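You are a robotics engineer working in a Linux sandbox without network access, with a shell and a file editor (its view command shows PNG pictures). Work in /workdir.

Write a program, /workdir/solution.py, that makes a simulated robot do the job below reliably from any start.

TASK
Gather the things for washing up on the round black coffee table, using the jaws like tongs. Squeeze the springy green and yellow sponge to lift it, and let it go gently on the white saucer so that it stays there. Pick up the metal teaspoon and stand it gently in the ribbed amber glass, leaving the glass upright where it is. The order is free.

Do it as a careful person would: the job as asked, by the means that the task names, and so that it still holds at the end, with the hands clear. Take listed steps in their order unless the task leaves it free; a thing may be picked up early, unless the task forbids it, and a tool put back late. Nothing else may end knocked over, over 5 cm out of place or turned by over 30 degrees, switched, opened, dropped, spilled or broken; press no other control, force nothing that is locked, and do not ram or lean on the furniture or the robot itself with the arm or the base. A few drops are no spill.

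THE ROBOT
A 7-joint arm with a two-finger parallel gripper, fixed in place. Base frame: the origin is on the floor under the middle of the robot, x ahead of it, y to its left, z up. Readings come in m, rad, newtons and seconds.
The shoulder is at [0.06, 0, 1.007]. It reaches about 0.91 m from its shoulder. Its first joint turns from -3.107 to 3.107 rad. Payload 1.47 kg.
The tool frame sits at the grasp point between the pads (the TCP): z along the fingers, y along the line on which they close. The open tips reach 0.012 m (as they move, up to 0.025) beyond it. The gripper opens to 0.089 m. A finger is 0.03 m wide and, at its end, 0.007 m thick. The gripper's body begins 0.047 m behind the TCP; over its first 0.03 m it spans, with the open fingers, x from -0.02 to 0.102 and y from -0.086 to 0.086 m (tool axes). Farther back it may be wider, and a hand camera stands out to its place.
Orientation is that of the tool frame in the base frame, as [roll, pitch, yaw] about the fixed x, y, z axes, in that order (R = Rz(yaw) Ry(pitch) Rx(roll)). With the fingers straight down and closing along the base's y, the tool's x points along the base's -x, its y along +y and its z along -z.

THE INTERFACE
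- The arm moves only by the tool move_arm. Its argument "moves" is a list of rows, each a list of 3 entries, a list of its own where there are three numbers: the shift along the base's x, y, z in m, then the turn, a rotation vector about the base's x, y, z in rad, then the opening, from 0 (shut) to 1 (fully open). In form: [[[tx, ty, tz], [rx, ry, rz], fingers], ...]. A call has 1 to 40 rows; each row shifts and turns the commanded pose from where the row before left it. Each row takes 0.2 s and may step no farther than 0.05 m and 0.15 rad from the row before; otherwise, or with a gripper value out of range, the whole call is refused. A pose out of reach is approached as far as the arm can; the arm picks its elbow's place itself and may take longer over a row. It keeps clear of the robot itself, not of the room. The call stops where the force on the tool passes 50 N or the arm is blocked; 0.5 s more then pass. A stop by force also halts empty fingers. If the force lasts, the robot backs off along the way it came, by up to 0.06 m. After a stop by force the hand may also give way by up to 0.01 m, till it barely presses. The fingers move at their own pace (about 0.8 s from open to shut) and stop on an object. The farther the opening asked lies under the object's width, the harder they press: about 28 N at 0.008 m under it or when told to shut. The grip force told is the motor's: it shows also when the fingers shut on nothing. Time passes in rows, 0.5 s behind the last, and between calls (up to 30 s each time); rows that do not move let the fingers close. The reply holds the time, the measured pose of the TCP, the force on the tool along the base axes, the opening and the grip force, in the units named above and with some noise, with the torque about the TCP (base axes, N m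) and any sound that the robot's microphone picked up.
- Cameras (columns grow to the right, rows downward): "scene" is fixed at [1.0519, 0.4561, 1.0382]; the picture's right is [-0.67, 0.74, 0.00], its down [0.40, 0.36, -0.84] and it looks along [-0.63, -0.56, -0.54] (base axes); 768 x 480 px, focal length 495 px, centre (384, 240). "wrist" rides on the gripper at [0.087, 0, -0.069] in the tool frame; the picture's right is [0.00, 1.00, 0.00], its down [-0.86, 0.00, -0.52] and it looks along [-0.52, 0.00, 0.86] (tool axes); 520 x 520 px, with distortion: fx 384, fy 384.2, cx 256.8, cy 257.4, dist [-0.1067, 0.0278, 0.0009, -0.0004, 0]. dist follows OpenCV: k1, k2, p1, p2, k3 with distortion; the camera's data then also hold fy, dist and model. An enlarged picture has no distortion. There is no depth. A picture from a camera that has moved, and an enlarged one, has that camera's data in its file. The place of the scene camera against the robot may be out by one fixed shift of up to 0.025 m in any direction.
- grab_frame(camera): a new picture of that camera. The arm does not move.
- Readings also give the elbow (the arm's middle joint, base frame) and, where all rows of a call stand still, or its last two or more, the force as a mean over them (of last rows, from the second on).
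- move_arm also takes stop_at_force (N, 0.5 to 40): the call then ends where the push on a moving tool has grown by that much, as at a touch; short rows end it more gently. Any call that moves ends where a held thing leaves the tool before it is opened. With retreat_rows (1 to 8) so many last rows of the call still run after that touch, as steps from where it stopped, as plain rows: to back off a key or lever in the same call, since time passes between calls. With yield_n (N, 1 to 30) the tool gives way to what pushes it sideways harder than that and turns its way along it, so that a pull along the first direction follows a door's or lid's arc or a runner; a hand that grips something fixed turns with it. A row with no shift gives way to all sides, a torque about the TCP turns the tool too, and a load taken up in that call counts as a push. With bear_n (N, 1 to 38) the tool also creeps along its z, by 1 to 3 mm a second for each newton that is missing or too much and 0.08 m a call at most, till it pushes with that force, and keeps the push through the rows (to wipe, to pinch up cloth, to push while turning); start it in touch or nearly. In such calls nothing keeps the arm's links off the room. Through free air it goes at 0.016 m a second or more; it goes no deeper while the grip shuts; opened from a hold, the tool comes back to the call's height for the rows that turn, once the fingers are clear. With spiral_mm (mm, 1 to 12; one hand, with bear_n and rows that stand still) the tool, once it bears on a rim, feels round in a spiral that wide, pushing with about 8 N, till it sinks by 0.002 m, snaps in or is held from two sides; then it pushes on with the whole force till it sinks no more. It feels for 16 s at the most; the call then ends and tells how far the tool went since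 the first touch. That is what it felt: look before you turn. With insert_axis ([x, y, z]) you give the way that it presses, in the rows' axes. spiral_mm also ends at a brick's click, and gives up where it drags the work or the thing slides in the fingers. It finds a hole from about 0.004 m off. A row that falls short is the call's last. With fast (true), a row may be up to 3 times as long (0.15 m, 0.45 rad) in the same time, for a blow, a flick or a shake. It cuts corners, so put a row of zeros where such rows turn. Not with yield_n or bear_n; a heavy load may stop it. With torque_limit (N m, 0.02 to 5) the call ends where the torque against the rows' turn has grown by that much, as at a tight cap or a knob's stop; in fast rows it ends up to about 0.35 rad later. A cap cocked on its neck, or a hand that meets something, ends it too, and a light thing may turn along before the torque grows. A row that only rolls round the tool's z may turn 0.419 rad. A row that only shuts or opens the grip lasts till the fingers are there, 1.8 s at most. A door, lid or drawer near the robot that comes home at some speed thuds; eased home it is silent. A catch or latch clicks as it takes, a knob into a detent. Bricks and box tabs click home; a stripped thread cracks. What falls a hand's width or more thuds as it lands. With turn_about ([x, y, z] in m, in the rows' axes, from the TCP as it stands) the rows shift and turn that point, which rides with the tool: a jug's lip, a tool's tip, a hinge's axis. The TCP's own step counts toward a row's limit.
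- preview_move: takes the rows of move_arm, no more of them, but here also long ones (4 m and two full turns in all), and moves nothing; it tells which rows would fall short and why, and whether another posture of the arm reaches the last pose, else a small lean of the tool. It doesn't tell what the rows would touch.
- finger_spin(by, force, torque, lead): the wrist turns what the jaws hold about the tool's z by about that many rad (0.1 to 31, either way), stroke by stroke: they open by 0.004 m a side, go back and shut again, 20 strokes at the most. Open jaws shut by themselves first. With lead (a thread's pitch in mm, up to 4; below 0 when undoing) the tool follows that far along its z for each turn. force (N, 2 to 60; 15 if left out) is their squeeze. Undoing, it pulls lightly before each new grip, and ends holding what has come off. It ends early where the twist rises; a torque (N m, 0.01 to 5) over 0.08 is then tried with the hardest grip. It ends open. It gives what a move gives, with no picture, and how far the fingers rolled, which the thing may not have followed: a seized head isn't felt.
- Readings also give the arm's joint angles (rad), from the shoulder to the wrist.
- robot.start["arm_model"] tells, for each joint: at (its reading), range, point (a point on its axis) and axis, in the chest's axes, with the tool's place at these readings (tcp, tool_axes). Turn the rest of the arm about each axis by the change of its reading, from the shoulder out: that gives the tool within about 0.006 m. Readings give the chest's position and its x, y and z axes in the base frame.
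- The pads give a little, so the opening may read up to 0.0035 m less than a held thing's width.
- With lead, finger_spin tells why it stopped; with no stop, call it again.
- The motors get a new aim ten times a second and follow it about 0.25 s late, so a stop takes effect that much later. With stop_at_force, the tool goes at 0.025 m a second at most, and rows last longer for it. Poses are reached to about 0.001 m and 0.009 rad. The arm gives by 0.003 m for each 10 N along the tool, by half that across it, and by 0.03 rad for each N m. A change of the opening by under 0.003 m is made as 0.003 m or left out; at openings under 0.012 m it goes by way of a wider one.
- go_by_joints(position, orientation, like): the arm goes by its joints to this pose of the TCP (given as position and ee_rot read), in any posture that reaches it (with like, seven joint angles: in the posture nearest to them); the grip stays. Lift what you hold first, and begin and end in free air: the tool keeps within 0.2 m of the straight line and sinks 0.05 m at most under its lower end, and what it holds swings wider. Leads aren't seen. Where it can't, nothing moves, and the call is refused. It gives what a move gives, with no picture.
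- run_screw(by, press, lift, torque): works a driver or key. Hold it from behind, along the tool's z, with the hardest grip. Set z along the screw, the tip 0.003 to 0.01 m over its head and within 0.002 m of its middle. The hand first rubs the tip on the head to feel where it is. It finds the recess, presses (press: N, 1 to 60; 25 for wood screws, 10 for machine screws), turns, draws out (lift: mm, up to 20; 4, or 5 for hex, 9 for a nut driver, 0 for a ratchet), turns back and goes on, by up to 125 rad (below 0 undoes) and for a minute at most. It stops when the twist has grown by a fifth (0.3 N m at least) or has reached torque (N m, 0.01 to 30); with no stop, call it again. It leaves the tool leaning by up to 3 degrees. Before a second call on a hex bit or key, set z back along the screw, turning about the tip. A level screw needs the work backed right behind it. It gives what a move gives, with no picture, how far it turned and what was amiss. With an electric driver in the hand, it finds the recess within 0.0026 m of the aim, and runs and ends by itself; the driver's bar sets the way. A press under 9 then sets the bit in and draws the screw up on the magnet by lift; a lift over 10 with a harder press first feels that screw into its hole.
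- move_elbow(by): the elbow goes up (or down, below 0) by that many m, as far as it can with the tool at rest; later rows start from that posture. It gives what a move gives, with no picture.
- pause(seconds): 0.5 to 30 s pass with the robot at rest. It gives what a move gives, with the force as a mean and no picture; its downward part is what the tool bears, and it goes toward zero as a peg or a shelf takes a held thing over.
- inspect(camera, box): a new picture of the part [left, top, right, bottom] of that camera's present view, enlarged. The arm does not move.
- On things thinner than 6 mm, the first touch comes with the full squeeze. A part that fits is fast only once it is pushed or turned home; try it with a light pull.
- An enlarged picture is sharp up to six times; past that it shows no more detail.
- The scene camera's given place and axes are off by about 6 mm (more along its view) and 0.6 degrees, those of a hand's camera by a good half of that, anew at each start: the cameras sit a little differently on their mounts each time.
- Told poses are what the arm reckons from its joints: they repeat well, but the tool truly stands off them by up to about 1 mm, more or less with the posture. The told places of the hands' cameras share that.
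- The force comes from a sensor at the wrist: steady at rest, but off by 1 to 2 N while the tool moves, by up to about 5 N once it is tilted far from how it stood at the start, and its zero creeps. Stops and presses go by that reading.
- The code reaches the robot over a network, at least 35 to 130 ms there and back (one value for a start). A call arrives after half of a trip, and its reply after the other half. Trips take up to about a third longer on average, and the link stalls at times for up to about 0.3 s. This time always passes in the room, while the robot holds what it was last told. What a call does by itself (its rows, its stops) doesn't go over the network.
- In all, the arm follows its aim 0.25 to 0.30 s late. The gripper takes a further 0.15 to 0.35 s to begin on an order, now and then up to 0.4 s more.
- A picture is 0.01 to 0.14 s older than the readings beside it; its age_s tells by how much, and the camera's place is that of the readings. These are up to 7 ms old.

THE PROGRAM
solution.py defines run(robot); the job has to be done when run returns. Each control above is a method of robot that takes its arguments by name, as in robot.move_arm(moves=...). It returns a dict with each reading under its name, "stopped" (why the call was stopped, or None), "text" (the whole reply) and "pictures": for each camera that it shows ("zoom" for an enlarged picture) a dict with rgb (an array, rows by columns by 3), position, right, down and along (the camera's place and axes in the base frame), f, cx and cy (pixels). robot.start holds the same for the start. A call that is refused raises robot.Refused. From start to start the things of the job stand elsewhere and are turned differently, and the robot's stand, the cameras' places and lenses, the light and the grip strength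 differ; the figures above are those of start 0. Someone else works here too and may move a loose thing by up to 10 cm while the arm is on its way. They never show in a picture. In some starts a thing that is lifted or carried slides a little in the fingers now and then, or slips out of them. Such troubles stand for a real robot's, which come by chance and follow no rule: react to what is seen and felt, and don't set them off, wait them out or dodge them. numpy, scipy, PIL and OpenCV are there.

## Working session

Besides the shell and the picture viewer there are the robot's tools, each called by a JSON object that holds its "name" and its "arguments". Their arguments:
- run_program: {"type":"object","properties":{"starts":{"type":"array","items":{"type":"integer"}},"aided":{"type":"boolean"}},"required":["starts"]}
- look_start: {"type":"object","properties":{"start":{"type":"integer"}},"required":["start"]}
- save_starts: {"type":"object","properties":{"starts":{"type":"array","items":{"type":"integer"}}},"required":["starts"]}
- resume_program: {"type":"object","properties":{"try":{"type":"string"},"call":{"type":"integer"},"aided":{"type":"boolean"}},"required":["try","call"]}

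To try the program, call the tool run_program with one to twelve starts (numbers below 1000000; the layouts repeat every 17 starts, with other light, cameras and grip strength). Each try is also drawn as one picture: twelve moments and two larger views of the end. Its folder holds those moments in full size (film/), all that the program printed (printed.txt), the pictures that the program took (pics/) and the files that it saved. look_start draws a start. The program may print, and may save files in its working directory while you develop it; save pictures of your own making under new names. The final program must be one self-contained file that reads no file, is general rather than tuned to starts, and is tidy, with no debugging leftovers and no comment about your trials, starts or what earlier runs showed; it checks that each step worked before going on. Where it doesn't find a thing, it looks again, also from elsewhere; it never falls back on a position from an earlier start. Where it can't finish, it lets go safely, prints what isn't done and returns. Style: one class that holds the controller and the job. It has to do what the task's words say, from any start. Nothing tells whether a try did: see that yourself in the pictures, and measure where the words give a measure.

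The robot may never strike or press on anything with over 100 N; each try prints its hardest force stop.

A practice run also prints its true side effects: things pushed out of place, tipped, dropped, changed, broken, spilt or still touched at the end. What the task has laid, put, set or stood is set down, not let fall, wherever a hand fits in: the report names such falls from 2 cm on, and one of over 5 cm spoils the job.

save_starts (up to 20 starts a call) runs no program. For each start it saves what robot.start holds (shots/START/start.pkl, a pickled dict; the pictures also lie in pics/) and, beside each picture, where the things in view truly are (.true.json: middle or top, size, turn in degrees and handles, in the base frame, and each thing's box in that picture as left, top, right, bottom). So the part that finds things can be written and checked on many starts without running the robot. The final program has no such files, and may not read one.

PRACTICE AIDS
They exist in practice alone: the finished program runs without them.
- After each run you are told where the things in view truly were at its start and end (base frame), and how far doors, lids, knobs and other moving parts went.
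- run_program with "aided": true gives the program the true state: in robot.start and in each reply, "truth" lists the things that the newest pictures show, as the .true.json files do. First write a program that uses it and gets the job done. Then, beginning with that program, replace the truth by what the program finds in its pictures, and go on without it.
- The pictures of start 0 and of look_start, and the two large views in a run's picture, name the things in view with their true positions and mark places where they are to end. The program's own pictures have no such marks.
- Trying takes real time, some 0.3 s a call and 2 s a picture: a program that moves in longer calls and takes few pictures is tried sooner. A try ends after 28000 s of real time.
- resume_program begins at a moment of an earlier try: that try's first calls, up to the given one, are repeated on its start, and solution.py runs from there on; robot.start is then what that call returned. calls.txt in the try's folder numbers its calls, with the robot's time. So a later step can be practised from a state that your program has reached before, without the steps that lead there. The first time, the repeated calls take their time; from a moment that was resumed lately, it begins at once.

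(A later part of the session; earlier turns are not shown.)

View /tmp/a.png

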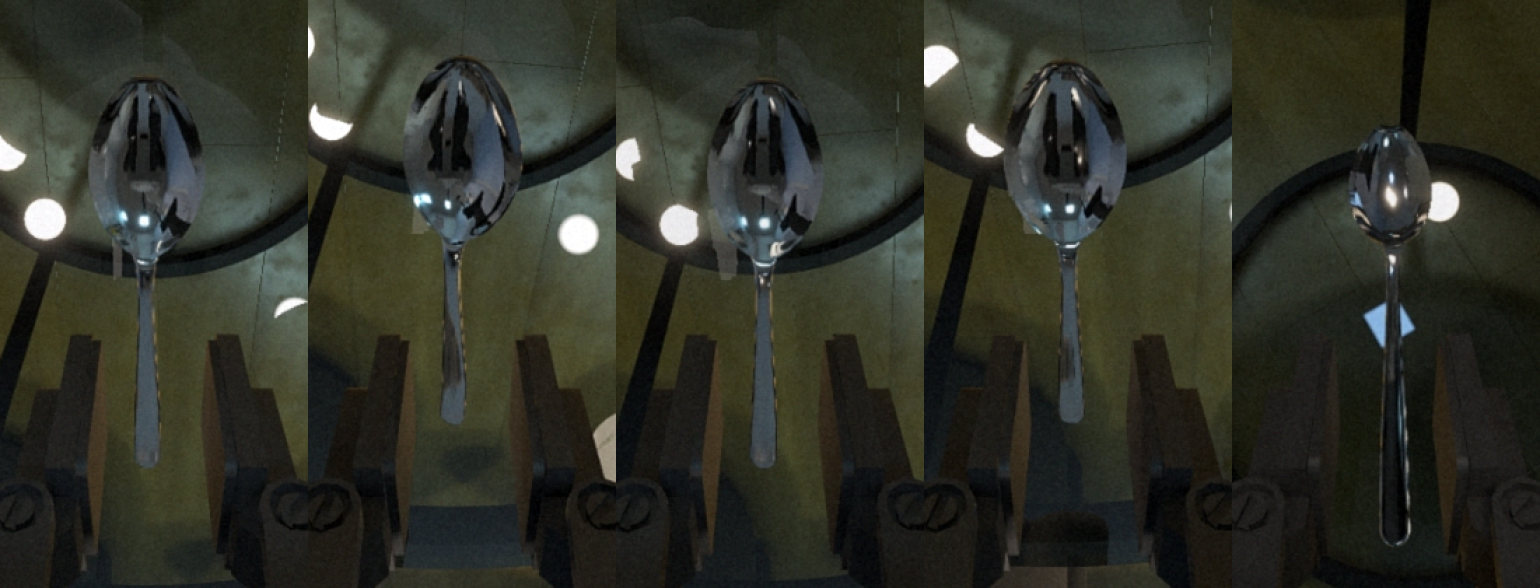

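```bash
cd /workdir && cat mk.sh && wc -l parts/* && cat parts/00_head.py parts/10_arm.py
```

```text
#!/bin/bash
# mk.sh [dev]
cd /workdir; P="parts/00_head.py parts/10_arm.py parts/20_camera.py parts/30_see.py parts/40_plan.py parts/50_job.py"
[ "$1" = dev ] && P="$P parts/x_spy.py"
./build.sh $P
   90 parts/00_head.py
  270 parts/10_arm.py
   66 parts/20_camera.py
  162 parts/30_see.py
  192 parts/40_plan.py
  258 parts/50_job.py
   90 parts/x_aided.py
   34 parts/x_exp.py
   29 parts/x_gather.py
   48 parts/x_spy.py
   13 parts/x_truth.py
 1252 total
"""Put the sponge on the saucer and stand the teaspoon in the ribbed amber glass.

Lengths are in metres and angles in radians. A pose is (x, y, z, yaw, pitch, roll): yaw is the
heading of the hand's camera side, and pitch leans the fingers from straight down toward that side.
"""
import itertools

import cv2
import numpy as np
from scipy import ndimage, optimize
from scipy.spatial.transform import Rotation

# The hand.
FULL_OPENING = 0.0887
FINGER_HALF_WIDTH = 0.015
CAMERA_PLACE = np.array([0.087, 0.0, -0.069])
CAMERA_LEAN = np.radians(31.1)
MOUNT_PLAY = np.array([0.003, 0.003, 0.003, 0.006, 0.006, 0.006])
STRETCHED_ELBOW = 0.45

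# The furniture and the things on it.
TABLE_Z, TABLE_RADIUS = 0.425, 0.25
SAUCER_RADIUS, SAUCER_HEIGHT, SAUCER_SEAT = 0.0745, 0.020, 0.011
SPONGE_LENGTH, SPONGE_WIDTH, SPONGE_HEIGHT = 0.090, 0.060, 0.031
GLASS_RADIUS, GLASS_HEIGHT, GLASS_FLOOR, GLASS_WALL = 0.0432, 0.122, 0.012, 0.004
SPOON_LENGTH = 0.140
# The lying spoon: distance from the handle's end, half width and height of its edge.
SPOON_SHAPE = np.array([
    [0, 0.5, 2.0], [1, 2.6, 2.0], [3, 4.2, 2.0], [10, 4.4, 1.8], [20, 4.3, 2.4], [30, 4.1, 4.0],
    [45, 3.6, 7.0], [60, 3.1, 10.5], [75, 2.6, 12.5], [87, 2.4, 12.5], [93, 3.0, 11.0],
    [96, 7.0, 10.0], [101, 11.0, 9.0], [108, 13.8, 8.0], [116, 14.5, 7.5], [124, 13.4, 7.5],
    [131, 10.6, 7.5], [137, 6.2, 7.5], [140, 0.5, 7.5]]) / 1000

# Round things: the radius of the rim and its height over the table.
RIMS = {"table": (TABLE_RADIUS, 0.0), "saucer": (SAUCER_RADIUS, SAUCER_HEIGHT),
        "ribbed glass": (0.0440, GLASS_HEIGHT), "clear glass": (0.0350, 0.118), "paper cup": (0.0325, 0.078)}
# How an outline shows: weights of log red, green and blue, the slope that counts as faint, and
# 1 if that shade rises toward the inside or 2 if it may rise or fall.
LOOKS = {"table": ([(-0.5, -0.4, -0.1)], 0.08, 1), "saucer": ([(0.4, 0.3, 0.3)], 0.12, 1),
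         "sponge": ([(-1.0, 1.0, 0.0)], 0.035, 1), "spoon": ([(0.25, 0.25, 0.5), (0.5, 0.0, -0.5)], 0.06, 2),
         "vessel": ([(0.4, 0.4, 0.2), (0.5, 0.0, -0.5)], 0.04, 2)}
LEAST_FIT = {"table": 0.55, "saucer": 0.6, "sponge": 0.55, "spoon": 0.5, "standing handle": 0.35,
             "ribbed glass": 0.42, "clear glass": 0.38, "paper cup": 0.38}
BULK = {"sponge": (0.036, (-0.02, 0.0, 0.02)), "spoon": (0.015, (-0.06, -0.03, 0.0, 0.03, 0.055))}

# Heights of the grasp point at which the hand, or the hand and its load, clear all the things.
TRAVEL_Z = TABLE_Z + 0.30
HOVER_Z = TABLE_Z + 0.19
SPOON_CARRY_Z = TABLE_Z + 0.275
LOW_CARRY_ZS = (TABLE_Z + 0.075, TABLE_Z + 0.095, HOVER_Z)

# Openings of the fingers, and the lean at which they best take the spoon.
SPONGE_APPROACHES, SPONGE_SQUEEZE, SPONGE_RELEASE = (FULL_OPENING, 0.073), 0.048, 0.078
SPOON_APPROACH, SPOON_RELEASE = 0.024, 0.016
SPOON_PITCH, SPOON_HOLD = np.radians(45), 0.038

ROUNDS, MOST_FAILURES = 16, 6
UNDONE = {"sponge": "the sponge has not been laid on the saucer",
          "spoon": "the teaspoon has not been stood in the amber glass"}


class Trouble(Exception):
    """A step did not work out; the text says what was seen or felt."""


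class WashingUp:
    """The controller of the arm and the job that it does."""

    def __init__(self, robot):
        self.robot = robot
        self.reading = robot.start
        self.opening = robot.start["width"]
        model = robot.start["arm_model"]
        chest = np.array(robot.start["chest axes"])
        self.joint_zero = np.array(model["at"])
        self.joint_range = np.array(model["range"])
        self.joint_points = np.array(model["point"]) @ chest + robot.start["chest position"]
        self.joint_axes = np.array(model["axis"]) @ chest
        self.joint_axes /= np.linalg.norm(self.joint_axes, axis=1, keepdims=True)
        self.tool_zero = (np.array(robot.start["position"]),
                          Rotation.from_euler("xyz", robot.start["ee_rot"]).as_matrix())
        self.shoulder = self.joint_points[0]
        self.mount = np.zeros(6)
        self.table = None
        self.things = {}
        self.spots = None
        self.held = None
        self.placed = set()
        self.doubted = {}

    # ---------------------------------------------------------------- kinematics

    @staticmethod
    def axes_of(poses):
        """The tool's axes (columns) at one pose or at many."""
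        poses = np.asarray(poses, float)
        angles = poses.reshape(-1, 6)[:, 3:] * [1, -1, 1] + [0, 0, np.pi]
        return Rotation.from_euler("ZYX", angles).as_matrix().reshape(poses.shape[:-1] + (3, 3))

    @staticmethod
    def wrap(angle):
        return (angle + np.pi) % (2 * np.pi) - np.pi

    @staticmethod
    def heading(yaw):
        return np.stack([np.cos(yaw), np.sin(yaw)], -1)

    @staticmethod
    def at_height(poses, z):
        poses = np.array(poses, float)
        poses[..., 2] = z
        return poses

    def pose(self):
        """The pose that the arm reads now."""
        axes = Rotation.from_euler("xyz", self.reading["ee_rot"]) * Rotation.from_euler("x", -np.pi)
        return np.r_[self.reading["position"], axes.as_euler("ZYX") * [1, -1, 1]]

    def joints(self):
        return np.array(self.reading["joint angles"], float)

    def to_world(self, poses, points):
        """Points of the tool frame in the base frame, for one pose or for many."""
        poses = np.asarray(poses, float)
        return points @ np.swapaxes(self.axes_of(poses), -1, -2) + poses[..., None, :3]

    def forward(self, joints):
        """The tool's place and axes, the Jacobian and the joints' places for many postures."""
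        turn = np.tile(np.eye(3), (len(joints), 1, 1))
        shift = np.zeros((len(joints), 3))
        axes, places = [], []
        for axis, point, angle in zip(self.joint_axes, self.joint_points, (joints - self.joint_zero).T):
            axes.append(turn @ axis)
            places.append(turn @ point + shift)
            turn = turn @ Rotation.from_rotvec(angle[:, None] * axis).as_matrix()
            shift = places[-1] - turn @ point
        axes, places = np.stack(axes, 1), np.stack(places, 1)
        tcp = turn @ self.tool_zero[0] + shift
        jacobian = np.concatenate([np.cross(axes, tcp[:, None] - places), axes], 2).transpose(0, 2, 1)
        return tcp, turn @ self.tool_zero[1], jacobian, places

    def solve(self, poses, joints, rounds):
        """Damped least squares from the given postures: the postures found and their slack.

        The slack is the least room to a joint's end or to the stretched arm, and below 0
        where the pose is not reached.
        """
        wanted = self.axes_of(poses)
        for left in range(rounds, -1, -1):
            tcp, axes, jacobian, places = self.forward(joints)
            twist = Rotation.from_matrix(wanted @ axes.transpose(0, 2, 1)).as_rotvec()
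            error = np.hstack([poses[:, :3] - tcp, twist])
            if left:
                gram = jacobian @ jacobian.transpose(0, 2, 1) + 1e-4 * np.eye(6)
                step = (jacobian.transpose(0, 2, 1) @ np.linalg.solve(gram, error[..., None]))[..., 0]
                joints = joints + step / np.maximum(1, np.abs(step).max(1, keepdims=True) / 0.4)
        room = np.minimum(joints - self.joint_range[:, 0], self.joint_range[:, 1] - joints).min(1)
        bend = joints[:, 3] - STRETCHED_ELBOW
        missed = np.abs(error * [1, 1, 1, 0.2, 0.2, 0.2]).max(1) > 0.002
        crowded = self.arm_clearance(places, tcp) < 0
        return joints, np.where(missed | crowded, -1.0, np.minimum(room, bend))

    def postures(self, poses):
        """For each pose several elbow-up postures: (poses, variants, 7) and their slack."""
        poses = np.asarray(poses, float).reshape(-1, 6)
        bearing = np.arctan2(*(poses[:, :2] - self.shoulder[:2]).T[::-1])
        swivel = np.array([0.0, -0.6, 0.6])
        seeds = np.tile([0, 0.8, 0, 1.9, 0, 0.7, 0.0], (len(poses), len(swivel), 1))
        seeds[..., 0] = bearing[:, None] - swivel
        seeds[..., 2] = swivel
        seeds[..., 4] = -swivel
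        seeds[..., 6] = self.wrap(bearing - poses[:, 3])[:, None]
        many = np.repeat(poses, len(swivel), 0)
        joints, _ = self.solve(many, seeds.reshape(-1, 7), 14)
        joints, slack = self.solve(many, self.wrap(joints), 1)
        return joints.reshape(seeds.shape), slack.reshape(seeds.shape[:2])

    def follow(self, routes, joints):
        """Trace routes (routes, waypoints, 6) from the postures: end postures and least slack."""
        slack = np.full(len(routes), np.inf)
        for start, end in zip(routes.transpose(1, 0, 2), routes.transpose(1, 0, 2)[1:]):
            steps = int(np.abs((end - start) * [15, 15, 15, 4, 4, 4]).max()) + 1
            for share in np.arange(1, steps + 1) / steps:
                joints, now = self.solve(start + share * (end - start), joints, 2)
                slack = np.minimum(slack, now)
        return joints, slack

    # ---------------------------------------------------------------- clearance

    @staticmethod
    def reach_of_tips(opening):
        """How far the finger tips stand beyond the grasp point; they swing out as they shut."""
        return np.sqrt(0.055 ** 2 - (opening / 2 - 0.0089) ** 2) - 0.030

    def hand_parts(self, opening):
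        """The hand as tapered blocks, each two rectangles (x0, x1, y0, y1, z), fingers first."""
        pad, tip, half = opening / 2, self.reach_of_tips(opening), FINGER_HALF_WIDTH
        finger = np.array([
            [[-half, half, pad, pad + 0.007, tip], [-half, half, pad, pad + 0.007, tip - 0.014]],
            [[-half, half, pad, pad + 0.014, tip - 0.014], [-half, half, pad, pad + 0.018, tip - 0.050]],
            [[-half, half, pad, pad + 0.020, tip - 0.050], [-half, half, 0.02, pad + 0.050, tip - 0.070]],
            [[-0.008, 0.008, 0.03, pad + 0.050, tip - 0.070], [-0.008, 0.008, 0.03, pad + 0.035, tip - 0.10]]])
        body = np.array([
            [[-0.021, 0.021, -0.052, 0.052, -0.046], [-0.039, 0.039, -0.053, 0.053, -0.150]],
            [[-0.039, 0.039, -0.055, 0.055, -0.150], [-0.045, 0.045, -0.055, 0.055, -0.190]],
            [[-0.058, -0.030, -0.022, 0.022, -0.080], [-0.058, -0.030, -0.022, 0.022, -0.127]],
            [[0.076, 0.105, -0.014, 0.014, -0.060], [0.075, 0.112, -0.014, 0.014, -0.098]],
            [[0.075, 0.090, -0.006, 0.006, -0.085], [0.030, 0.045, -0.006, 0.006, -0.132]]])
        return np.concatenate([finger, finger * [1, 1, -1, -1, 1], body])

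    def hand_points(self, opening):
        """Points on the hand's surface, in the tool frame."""
        points = []
        for near, far in self.hand_parts(opening):
            for share in np.linspace(0, 1, int(abs(far[4] - near[4]) / 0.009) + 2):
                x0, x1, y0, y1, z = near + share * (far - near)
                xs = np.linspace(x0, x1, int(abs(x1 - x0) / 0.016) + 2)
                ys = np.linspace(y0, y1, int(abs(y1 - y0) / 0.016) + 2)
                points += [(x, y, z) for x in xs for y in ys
                           if share == 0 or x in (x0, x1) or y in (y0, y1)]
        return np.array(points)

    def columns(self, without=()):
        """The things as upright cylinders: rows of x, y, radius and the height of the top."""
        rows = []
        for name, thing in self.things.items():
            if name in without:
                continue
            along = self.heading(thing.get("yaw", 0.0))
            rows += [(*(thing["xy"] + step * along), thing["radius"], thing["top"])
                     for step in thing.get("spread", (0.0,))]
        return np.array(rows).reshape(-1, 4)

    def distance_to_things(self, points, without=()):
        """For each set of points the least distance to a thing, also while rising straight up."""
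        least = np.full(points.shape[:-2], 1.0)
        for x, y, radius, top in self.columns(without):
            aside = np.hypot(points[..., 0] - x, points[..., 1] - y) - radius
            above = points[..., 2] - top
            gap = np.hypot(np.maximum(aside, 0), np.maximum(above, 0)) + np.minimum(np.maximum(aside, above), 0)
            least = np.minimum(least, gap.min(-1))
        return least

    def hand_clearance(self, poses, opening, without=()):
        """The hand's least distance to the things, and that of all but its fingers to the table."""
        points = self.hand_points(opening)
        world = self.to_world(poses, points)
        over_table = world[..., points[:, 2] < -0.04, 2].min(-1) - TABLE_Z - 0.008
        return np.minimum(self.distance_to_things(world, without), over_table)

    def arm_clearance(self, places, tcp):
        """The room that wrist and forearm keep from the things, the table and the robot's own stand."""
        wrist = np.stack([places[:, 6], places[:, 5], (places[:, 5] + places[:, 6]) / 2,
                          0.7 * places[:, 5] + 0.3 * places[:, 3]], 1)
        from_things = np.minimum(self.distance_to_things(wrist), wrist[..., 2].min(1) - TABLE_Z) - 0.07
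        both = np.concatenate([wrist[:, :3], tcp[:, None]], 1)
        from_stand = np.linalg.norm(both[..., :2] - self.shoulder[:2], axis=2).min(1) - 0.20
        return np.minimum(from_things, from_stand)

    # ---------------------------------------------------------------- motion

    def move(self, *waypoints, pace=1.0, opening=None, **options):
        """Go through the waypoints in straight lines; True if a stop ended it early."""
        self.opening = self.opening if opening is None else opening
        route = np.array([self.pose(), *waypoints])
        route[0, 3] = route[1, 3] + self.wrap(route[0, 3] - route[1, 3])
        poses = [route[0]]
        for start, end in zip(route, route[1:]):
            size = max(np.linalg.norm((end - start)[:3]) / 0.045, np.abs((end - start)[3:]).sum() / 0.14)
            steps = int(1.25 * size / pace) + 1
            share = np.arange(1, steps + 1) / steps
            share -= 0.24 * np.sin(2 * np.pi * share) / (2 * np.pi)
            poses += list(start + share[:, None] * (end - start))
        poses = np.array(poses)
        for first in range(1, len(poses), 40):
            part = np.vstack([self.pose(), poses[first:first + 40]])
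            axes = Rotation.from_matrix(self.axes_of(part))
            shifts, turns = np.diff(part[:, :3], axis=0), (axes[1:] * axes[:-1].inv()).as_rotvec()
            shifts /= np.maximum(1, np.linalg.norm(shifts, axis=1, keepdims=True) / 0.0495)
            turns /= np.maximum(1, np.linalg.norm(turns, axis=1, keepdims=True) / 0.1495)
            rows = [[s.tolist(), t.tolist(), self.grip_value()] for s, t in zip(shifts, turns)]
            self.reading = self.robot.move_arm(moves=rows, **options)
            if self.reading["stopped"]:
                return True
        return False

    def grip_value(self):
        return float(np.clip(self.opening / FULL_OPENING, 0, 1))

    def offset_from(self, pose):
        """How far the tool stands from a pose; a radian counts as 0.2 m."""
        now = self.pose()
        turn = Rotation.from_matrix(self.axes_of(now) @ self.axes_of(pose).T).magnitude()
        return max(np.linalg.norm(now[:3] - pose[:3]), 0.2 * turn)

    def go(self, *waypoints, **options):
        """A move through free air, which has to arrive."""
        if self.move(*waypoints, **options):
            raise Trouble(f"the arm was stopped ({self.reading['stopped']})")
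        if self.offset_from(waypoints[-1]) > 0.008:
            raise Trouble("the arm fell short of its aim")

    def set_fingers(self, opening, stages=1):
        """Open or shut the fingers with the hand at rest."""
        widths = np.linspace(min(self.opening, FULL_OPENING), opening, stages + 1)[1:]
        rows = []
        for self.opening in [*widths, opening, opening]:
            rows.append([[0, 0, 0], [0, 0, 0], self.grip_value()])
        self.reading = self.robot.move_arm(moves=rows)

    def rise(self, z, pace=0.7):
        """Go straight up to at least this height."""
        now = self.pose()
        if now[2] < z - 0.003:
            self.move(self.at_height(now, z), pace=pace)

    def travel(self, pose, like=None):
        """Take the hand above the things to a pose, in a posture near the one given."""
        if like is None:
            joints, slack = (part[0] for part in self.postures(pose))
            if slack.max() <= 0:
                raise Trouble("a pose is out of reach")
            like = joints[np.argmax(np.minimum(slack, 0.3) - 0.02 * np.abs(joints[:, 2]))]
        self.rise(HOVER_Z)
        now = self.pose()
        now[3] = pose[3] + self.wrap(now[3] - pose[3])
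        turns = 2 * np.pi * np.array([0, -1, 1])
        routes = np.array([[now + [0, 0, 0, turn, 0, 0], pose] for turn in turns])
        ends, slack = self.follow(routes, np.tile(self.joints(), (len(turns), 1)))
        between = routes[:, :1] + np.linspace(0, 1, 12)[:, None] * (routes[:, 1:] - routes[:, :1])
        clear = self.to_world(between, self.hand_points(self.opening))[..., 2].min((1, 2)) > HOVER_Z - 0.05
        direct = (slack > 0.1) & clear & (np.abs(ends - like).max(1) < 0.7)
        if direct.any():
            route = routes[np.argmax(direct)]
            halfway = [route.mean(0)] if abs(route[0, 3] - pose[3]) > 3 else []
            if self.move(*halfway, pose):
                raise Trouble(f"the arm was stopped ({self.reading['stopped']})")
            if self.offset_from(pose) < 0.008:
                return
        self.rise(TRAVEL_Z)
        high = self.at_height(pose, max(pose[2], TRAVEL_Z))
        like = self.solve(high[None], like[None], 8)[0][0]
        self.reading = self.robot.go_by_joints(
            position=high[:3].tolist(), like=like.tolist(),
            orientation=Rotation.from_matrix(self.axes_of(high)).as_euler("xyz").tolist())
        self.go(pose)

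    def feel_down(self, pose, beyond, force):
        """Creep straight down, to a little beyond a pose at most; True if something was touched."""
        self.reading = self.robot.pause(seconds=0.5)
        way = np.asarray(pose[:3]) - [0, 0, beyond] - self.pose()[:3]
        steps = int(np.clip(np.linalg.norm(way) / 0.0008, 1, 40))
        rows = [[(way / steps).tolist(), [0, 0, 0], self.grip_value()]] * steps
        self.reading = self.robot.move_arm(moves=rows, stop_at_force=force)
        return bool(self.reading["stopped"])

    def nudge(self, shift):
        """A small straight step from where the tool was last sent."""
        self.reading = self.robot.move_arm(moves=[[list(shift), [0, 0, 0], self.grip_value()]])
```

```bash
cd /workdir && cat parts/20_camera.py parts/30_see.py
```

```text
    # ---------------------------------------------------------------- pictures

    def keep(self, picture, on_hand):
        """Note with a picture where the hand stood, and which pixels it and its load leave free."""
        picture = dict(picture, on_hand=on_hand, pose=self.pose())
        return dict(picture, free=self.free_pixels(picture, max(self.reading["width"], 0.0)))

    def free_pixels(self, picture, opening):
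        blocks = [np.array([(x, y, face[4]) for face in part for x in face[:2] for y in face[2:4]])
                  for part in self.hand_parts(opening)[:9]]
        free = np.ones(picture["rgb"].shape[:2], np.uint8)
        for block in blocks + ([self.held["load"]] if self.held else []):
            pixels = self.project(picture, self.to_world(picture["pose"], block))
            pixels = np.clip(pixels[np.isfinite(pixels[:, 0])], -5000, 5000)
            if len(pixels):
                cv2.fillConvexPoly(free, cv2.convexHull(pixels.astype(np.int32)), 0)
        return cv2.erode(free, np.ones((13, 13), np.uint8), borderValue=0)

    def photograph(self, camera="wrist"):
        self.reading = self.robot.pause(seconds=0.5)
        return self.keep(self.robot.grab_frame(camera=camera)["pictures"][camera], camera == "wrist")

    def view_pose(self, point, yaw, slant, distance, raised=0.08):
        """The pose whose camera sees a point from that side, a little above the picture's middle."""
        pose = np.array([0, 0, 0, yaw, CAMERA_LEAN - slant - raised, 0])
        camera = point + distance * np.r_[np.sin(slant) * self.heading(yaw), np.cos(slant)]
        pose[:3] = camera - self.axes_of(pose) @ CAMERA_PLACE
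        return pose

    def look_from(self, pose):
        self.travel(pose)
        return self.photograph()

    def project(self, picture, points, mount=None):
        """Pixels of points in the base frame; NaN where they lie behind the lens."""
        axes = np.array([picture["right"], picture["down"], picture["along"]])
        local = (points - np.asarray(picture["position"])) @ axes.T
        if picture["on_hand"]:
            mount = self.mount if mount is None else mount
            local = (local - mount[:3]) @ Rotation.from_rotvec(mount[3:]).as_matrix()
        depth = np.where(local[..., 2] > 0.005, local[..., 2], np.nan)
        x, y = local[..., 0] / depth, local[..., 1] / depth
        if "dist" in picture:
            k1, k2, p1, p2, k3 = picture["dist"]
            r2 = x * x + y * y
            gain = 1 + r2 * (k1 + r2 * (k2 + r2 * k3))
            x, y = (x * gain + 2 * p1 * x * y + p2 * (r2 + 2 * x * x),
                    y * gain + p1 * (r2 + 2 * y * y) + 2 * p2 * x * y)
        return np.stack([picture["cx"] + picture["f"] * x,
                         picture["cy"] + picture.get("fy", picture["f"]) * y], -1)

    def flatten(self, picture, centre, z, count, step):
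        """The picture laid on a level square of cells round a place, and which cells it shows."""
        ticks = np.arange(-count, count + 1) * step
        x, y = np.meshgrid(centre[0] + ticks, centre[1] + ticks)
        pixels = self.project(picture, np.dstack([x, y, np.full_like(x, z)]))
        pixels = np.clip(np.nan_to_num(pixels, nan=-9), -9, 9000).astype(np.float32)
        pixels_per_cell = step * picture["f"] / np.linalg.norm(np.r_[centre, z] - picture["position"])
        rgb = cv2.GaussianBlur(picture["rgb"].astype(np.float32), (0, 0), max(0.5, 0.5 * pixels_per_cell))
        return (cv2.remap(rgb, pixels, None, cv2.INTER_LINEAR, borderMode=cv2.BORDER_REPLICATE),
                cv2.remap(picture["free"], pixels, None, cv2.INTER_NEAREST))

    def bearing(self, xy):
        """The direction in which a place lies from the shoulder."""
        return np.arctan2(xy[1] - self.shoulder[1], xy[0] - self.shoulder[0])

    # ---------------------------------------------------------------- outlines

    @staticmethod
    def outline(kind):
        """A thing's outline as complex points, counter-clockwise, and their heights over the table."""
        if kind == "spoon":
            along = np.linspace(0.001, SPOON_LENGTH - 0.001, 40)
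            half, height = (np.interp(along, SPOON_SHAPE[:, 0], column) for column in SPOON_SHAPE.T[1:])
            side = along - SPOON_LENGTH / 2 - 1j * half
            layer = np.array([0.003, 0.007, 0.011])[np.digitize(height, [0.005, 0.009])]
            return np.r_[side, side[::-1].conj()], np.r_[layer, layer[::-1]]
        if kind == "standing handle":
            side = np.linspace(0.016 - 0.0022j, 0.049 - 0.0046j, 20)
            return np.r_[side, side[::-1].conj()], np.full(2 * len(side), GLASS_HEIGHT)
        circle = np.exp(2j * np.pi * np.arange(64) / 64)
        if kind == "sponge":
            inverse = (2 * circle.real / SPONGE_LENGTH) ** 12 + (2 * circle.imag / SPONGE_WIDTH) ** 12
            return circle / inverse ** (1 / 12), np.full(len(circle), SPONGE_HEIGHT)
        radius, height = RIMS[kind]
        return radius * circle, np.full(len(circle), height)

    def edges(self, pictures, kind, centre, z, count, step):
        """The summed edge directions of the flattened pictures, and how many of them show each cell."""
        tints, faint, power = LOOKS.get(kind, LOOKS["vessel"])
        total, seen = 0, 0
        for picture in pictures:
            rgb, free = self.flatten(picture, centre, z, count, step)
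            shades = cv2.GaussianBlur(np.log(rgb + 12), (0, 0), 0.6)
            slopes = (cv2.Sobel(shades, -1, 1, 0) + 1j * cv2.Sobel(shades, -1, 0, 1)) @ np.float32(tints).T / 8
            strength = np.sqrt((np.abs(slopes) ** 2).sum(2) + faint ** 2)
            total = total + free * (slopes ** power).sum(2) / strength ** power
            seen = seen + free.astype(np.float32)
        return total, seen, power

    def fit_map(self, pictures, kind, centre, reach, step, yaws=(0.0,), lift=0.0):
        """For each turn and each cell round a place: the outline's fit (up to 1) and its share in view."""
        points, heights = self.outline(kind)
        inward = np.exp(1j * np.angle(1j * (np.roll(points, -1) - np.roll(points, 1))))
        margin, cells = int(np.abs(points).max() / step) + 2, round(reach / step)
        layers = {height: self.edges(pictures, kind, centre, TABLE_Z + lift + height, cells + margin, step)
                  for height in set(heights)}
        fits, shown = np.zeros((2, len(yaws), 2 * cells + 1, 2 * cells + 1), np.float32)
        for fit, share, turn in zip(fits, shown, np.exp(1j * np.asarray(yaws))):
            for point, normal, height in zip(points * turn / step, inward * turn, heights):
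                total, seen, power = layers[height]
                row, column = margin + round(point.imag), margin + round(point.real)
                window = np.s_[row:row + 2 * cells + 1, column:column + 2 * cells + 1]
                fit += (total[window] * np.complex64(normal.conjugate() ** power)).real
                share += seen[window]
        whole = len(points) * len(pictures)
        return fits / np.maximum(shown, 0.35 * whole), shown / whole

    def best_fit(self, pictures, kind, centre, reach, step, yaws=(0.0,), lift=0.0, taken=()):
        """Where within reach of a place, and away from the places taken, the outline fits best."""
        fits, shown = self.fit_map(pictures, kind, centre, reach, step, yaws, lift)
        ticks = (np.arange(fits.shape[1]) - fits.shape[1] // 2) * step
        places = centre + np.dstack(np.meshgrid(ticks, ticks))
        fits[:, np.linalg.norm(places - centre, axis=2) > reach] = -1
        for xy in taken:
            fits[:, np.linalg.norm(places - xy, axis=2) < 0.055] = -1
        best = turn, row, column = np.unravel_index(np.argmax(fits), fits.shape)
        peak = np.s_[max(row - 2, 0):row + 3, max(column - 2, 0):column + 3]
        weights = np.maximum(fits[turn][peak] - 0.8 * fits[best], 0) + 1e-9
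        return dict(kind=kind, xy=np.average(places[peak], (0, 1), weights), yaw=yaws[turn], lift=lift,
                    fit=float(fits[best]), shown=float(shown[best]))

    def calibrate(self, pictures, marks):
        """Correct the hand camera's mount so that the pictures agree on where the marks are."""
        sightings = []
        for number, mark in enumerate(marks):
            z = TABLE_Z + self.outline(mark["kind"])[1][0]
            for picture in pictures:
                seen = self.best_fit([picture], mark["kind"], mark["xy"], 0.015, 0.001, [mark["yaw"]])
                if seen["shown"] > 0.8 and seen["fit"] > 0.5:
                    sightings.append((picture, number, z, self.project(picture, np.r_[seen["xy"], z])))
        guess = np.ravel([mark["xy"] for mark in marks])

        def misses(unknowns):
            mount, places = unknowns[:6], unknowns[6:].reshape(-1, 2)
            return np.concatenate([mount / MOUNT_PLAY, (places.ravel() - guess) / 0.02] + [
                (self.project(picture, np.r_[places[number], z], mount) - pixel) / 0.4
                for picture, number, z, pixel in sightings])

        self.mount = optimize.least_squares(misses, np.r_[self.mount, guess], loss="soft_l1", x_scale=0.003).x[:6]

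    # ---------------------------------------------------------------- finding things

    def search(self, pictures, kind, taken=()):
        """Search the whole table for one kind of thing; None if nothing fits well enough."""
        yaws = np.radians(np.arange(0, {"sponge": 180, "spoon": 360}.get(kind, 1), 3))
        step = 0.003 if kind in ("sponge", "saucer") else 0.0015
        rough = self.best_fit(pictures, kind, self.table, TABLE_RADIUS - 0.02, step, yaws, taken=taken)
        if rough["fit"] < LEAST_FIT[kind]:
            return None
        yaws = rough["yaw"] + np.radians(np.arange(-3, 3.1, 0.5) if len(yaws) > 1 else [0])
        return self.best_fit(pictures, kind, rough["xy"], 0.008, 0.001, yaws)

    def yellowness(self, pictures, glass):
        """How yellow a glass's foot is, where the dark table lies behind it."""
        flat = [self.flatten(picture, glass["xy"], TABLE_Z + GLASS_FLOOR, 18, 0.001) for picture in pictures]
        colours = np.log(np.concatenate([rgb[free > 0] for rgb, free in flat]) + 4)
        return np.median(colours @ [-0.6, 1.3, -0.7])

    def find_things(self, pictures, loose):
        """The saucer, the vessels and the loose things named, as far as the pictures show them."""
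        found = {kind: self.search(pictures, kind) for kind in ("saucer", *loose)}
        saucer, sponge = found["saucer"], found.get("sponge")
        if saucer and sponge and np.linalg.norm(saucer["xy"] - sponge["xy"]) < SAUCER_RADIUS + 0.025:
            found["sponge"] = max((self.best_fit(pictures, "sponge", sponge["xy"], 0.015, 0.001, [sponge["yaw"]], lift)
                                   for lift in SAUCER_SEAT + np.array([0, 0.005, 0.01])), key=lambda seen: seen["fit"])
        vessels = []
        for kind in ("ribbed glass", "ribbed glass", "clear glass", "paper cup"):
            vessel = self.search(pictures, kind, [other["xy"] for other in vessels])
            vessels += [vessel] if vessel else []
        ribbed = [vessel for vessel in vessels if vessel["kind"] == "ribbed glass"]
        found.update({vessel["kind"]: vessel for vessel in vessels[len(ribbed):]})
        tints = [self.yellowness(pictures, glass) for glass in ribbed]
        if len(ribbed) == 2 and np.ptp(tints) > 0.025:
            found["amber glass"] = ribbed.pop(int(np.argmax(tints)))
        found.update(zip(("smoked glass", "other glass"), ribbed))
        return {name: self.with_bulk(thing) for name, thing in found.items() if thing}

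    def with_bulk(self, thing):
        """Add the upright cylinders that a thing fills: radius, top and places along its length."""
        points, heights = self.outline(thing["kind"])
        radius, spread = BULK.get(thing["kind"], (np.abs(points).max() + 0.0015, (0.0,)))
        return dict(thing, radius=radius, spread=spread, top=TABLE_Z + thing["lift"] + heights.max())

    def as_taken_at(self, picture, pose):
        """A hand picture as if the hand, and with it what it holds, had stood at another pose."""
        turn = self.axes_of(pose) @ self.axes_of(picture["pose"]).T
        return dict(picture, position=pose[:3] + turn @ (picture["position"] - picture["pose"][:3]),
                    **{axis: turn @ picture[axis] for axis in ("right", "down", "along")})

    def held_spoon(self, picture):
        """The spoon's middle line in the tool frame, after any slide or pivot between the pads."""
        spoon, grasp, pad = self.things["spoon"], self.held["grasp"], np.array([0, 0, 0.015])
        pivots = np.radians(np.arange(-30, 31, 3))
        poses = self.aimed(grasp[3:] + pivots[:, None] * [0, 1, 0], pad, self.to_world(grasp, pad[None]))
        yaws = spoon["yaw"] + np.radians(np.arange(-6, 7, 1.5))
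        fits = [self.best_fit([self.as_taken_at(picture, pose)], "spoon", spoon["xy"], 0.025, 0.0007, yaws)
                for pose in poses]
        best = np.argmax([seen["fit"] for seen in fits] - 0.15 * np.abs(pivots))
        if fits[best]["fit"] < LEAST_FIT["spoon"]:
            raise Trouble("the spoon does not show where the fingers should hold it")
        return self.to_tool(poses[best], self.spoon_points(np.r_[fits[best]["xy"], fits[best]["yaw"]]))

    def has_moved(self, picture, thing, closely):
        """Whether a picture that should show a thing at its known place does not."""
        sight = np.r_[thing["xy"], thing["top"]] - picture["position"]
        if np.hypot(*sight[:2]) > -sight[2] * (2.5 if closely else 0.9):
            return False

        def fit_within(reach):
            return self.best_fit([picture], thing["kind"], thing["xy"], reach, 0.001, [thing["yaw"]], thing["lift"])

        here = fit_within(0.008)
        if here["shown"] < 0.5:
            return False
        return here["fit"] < 0.3 or closely and (np.linalg.norm(here["xy"] - thing["xy"]) > 0.006
                                                 or fit_within(0.11)["fit"] > here["fit"] + 0.15)
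```

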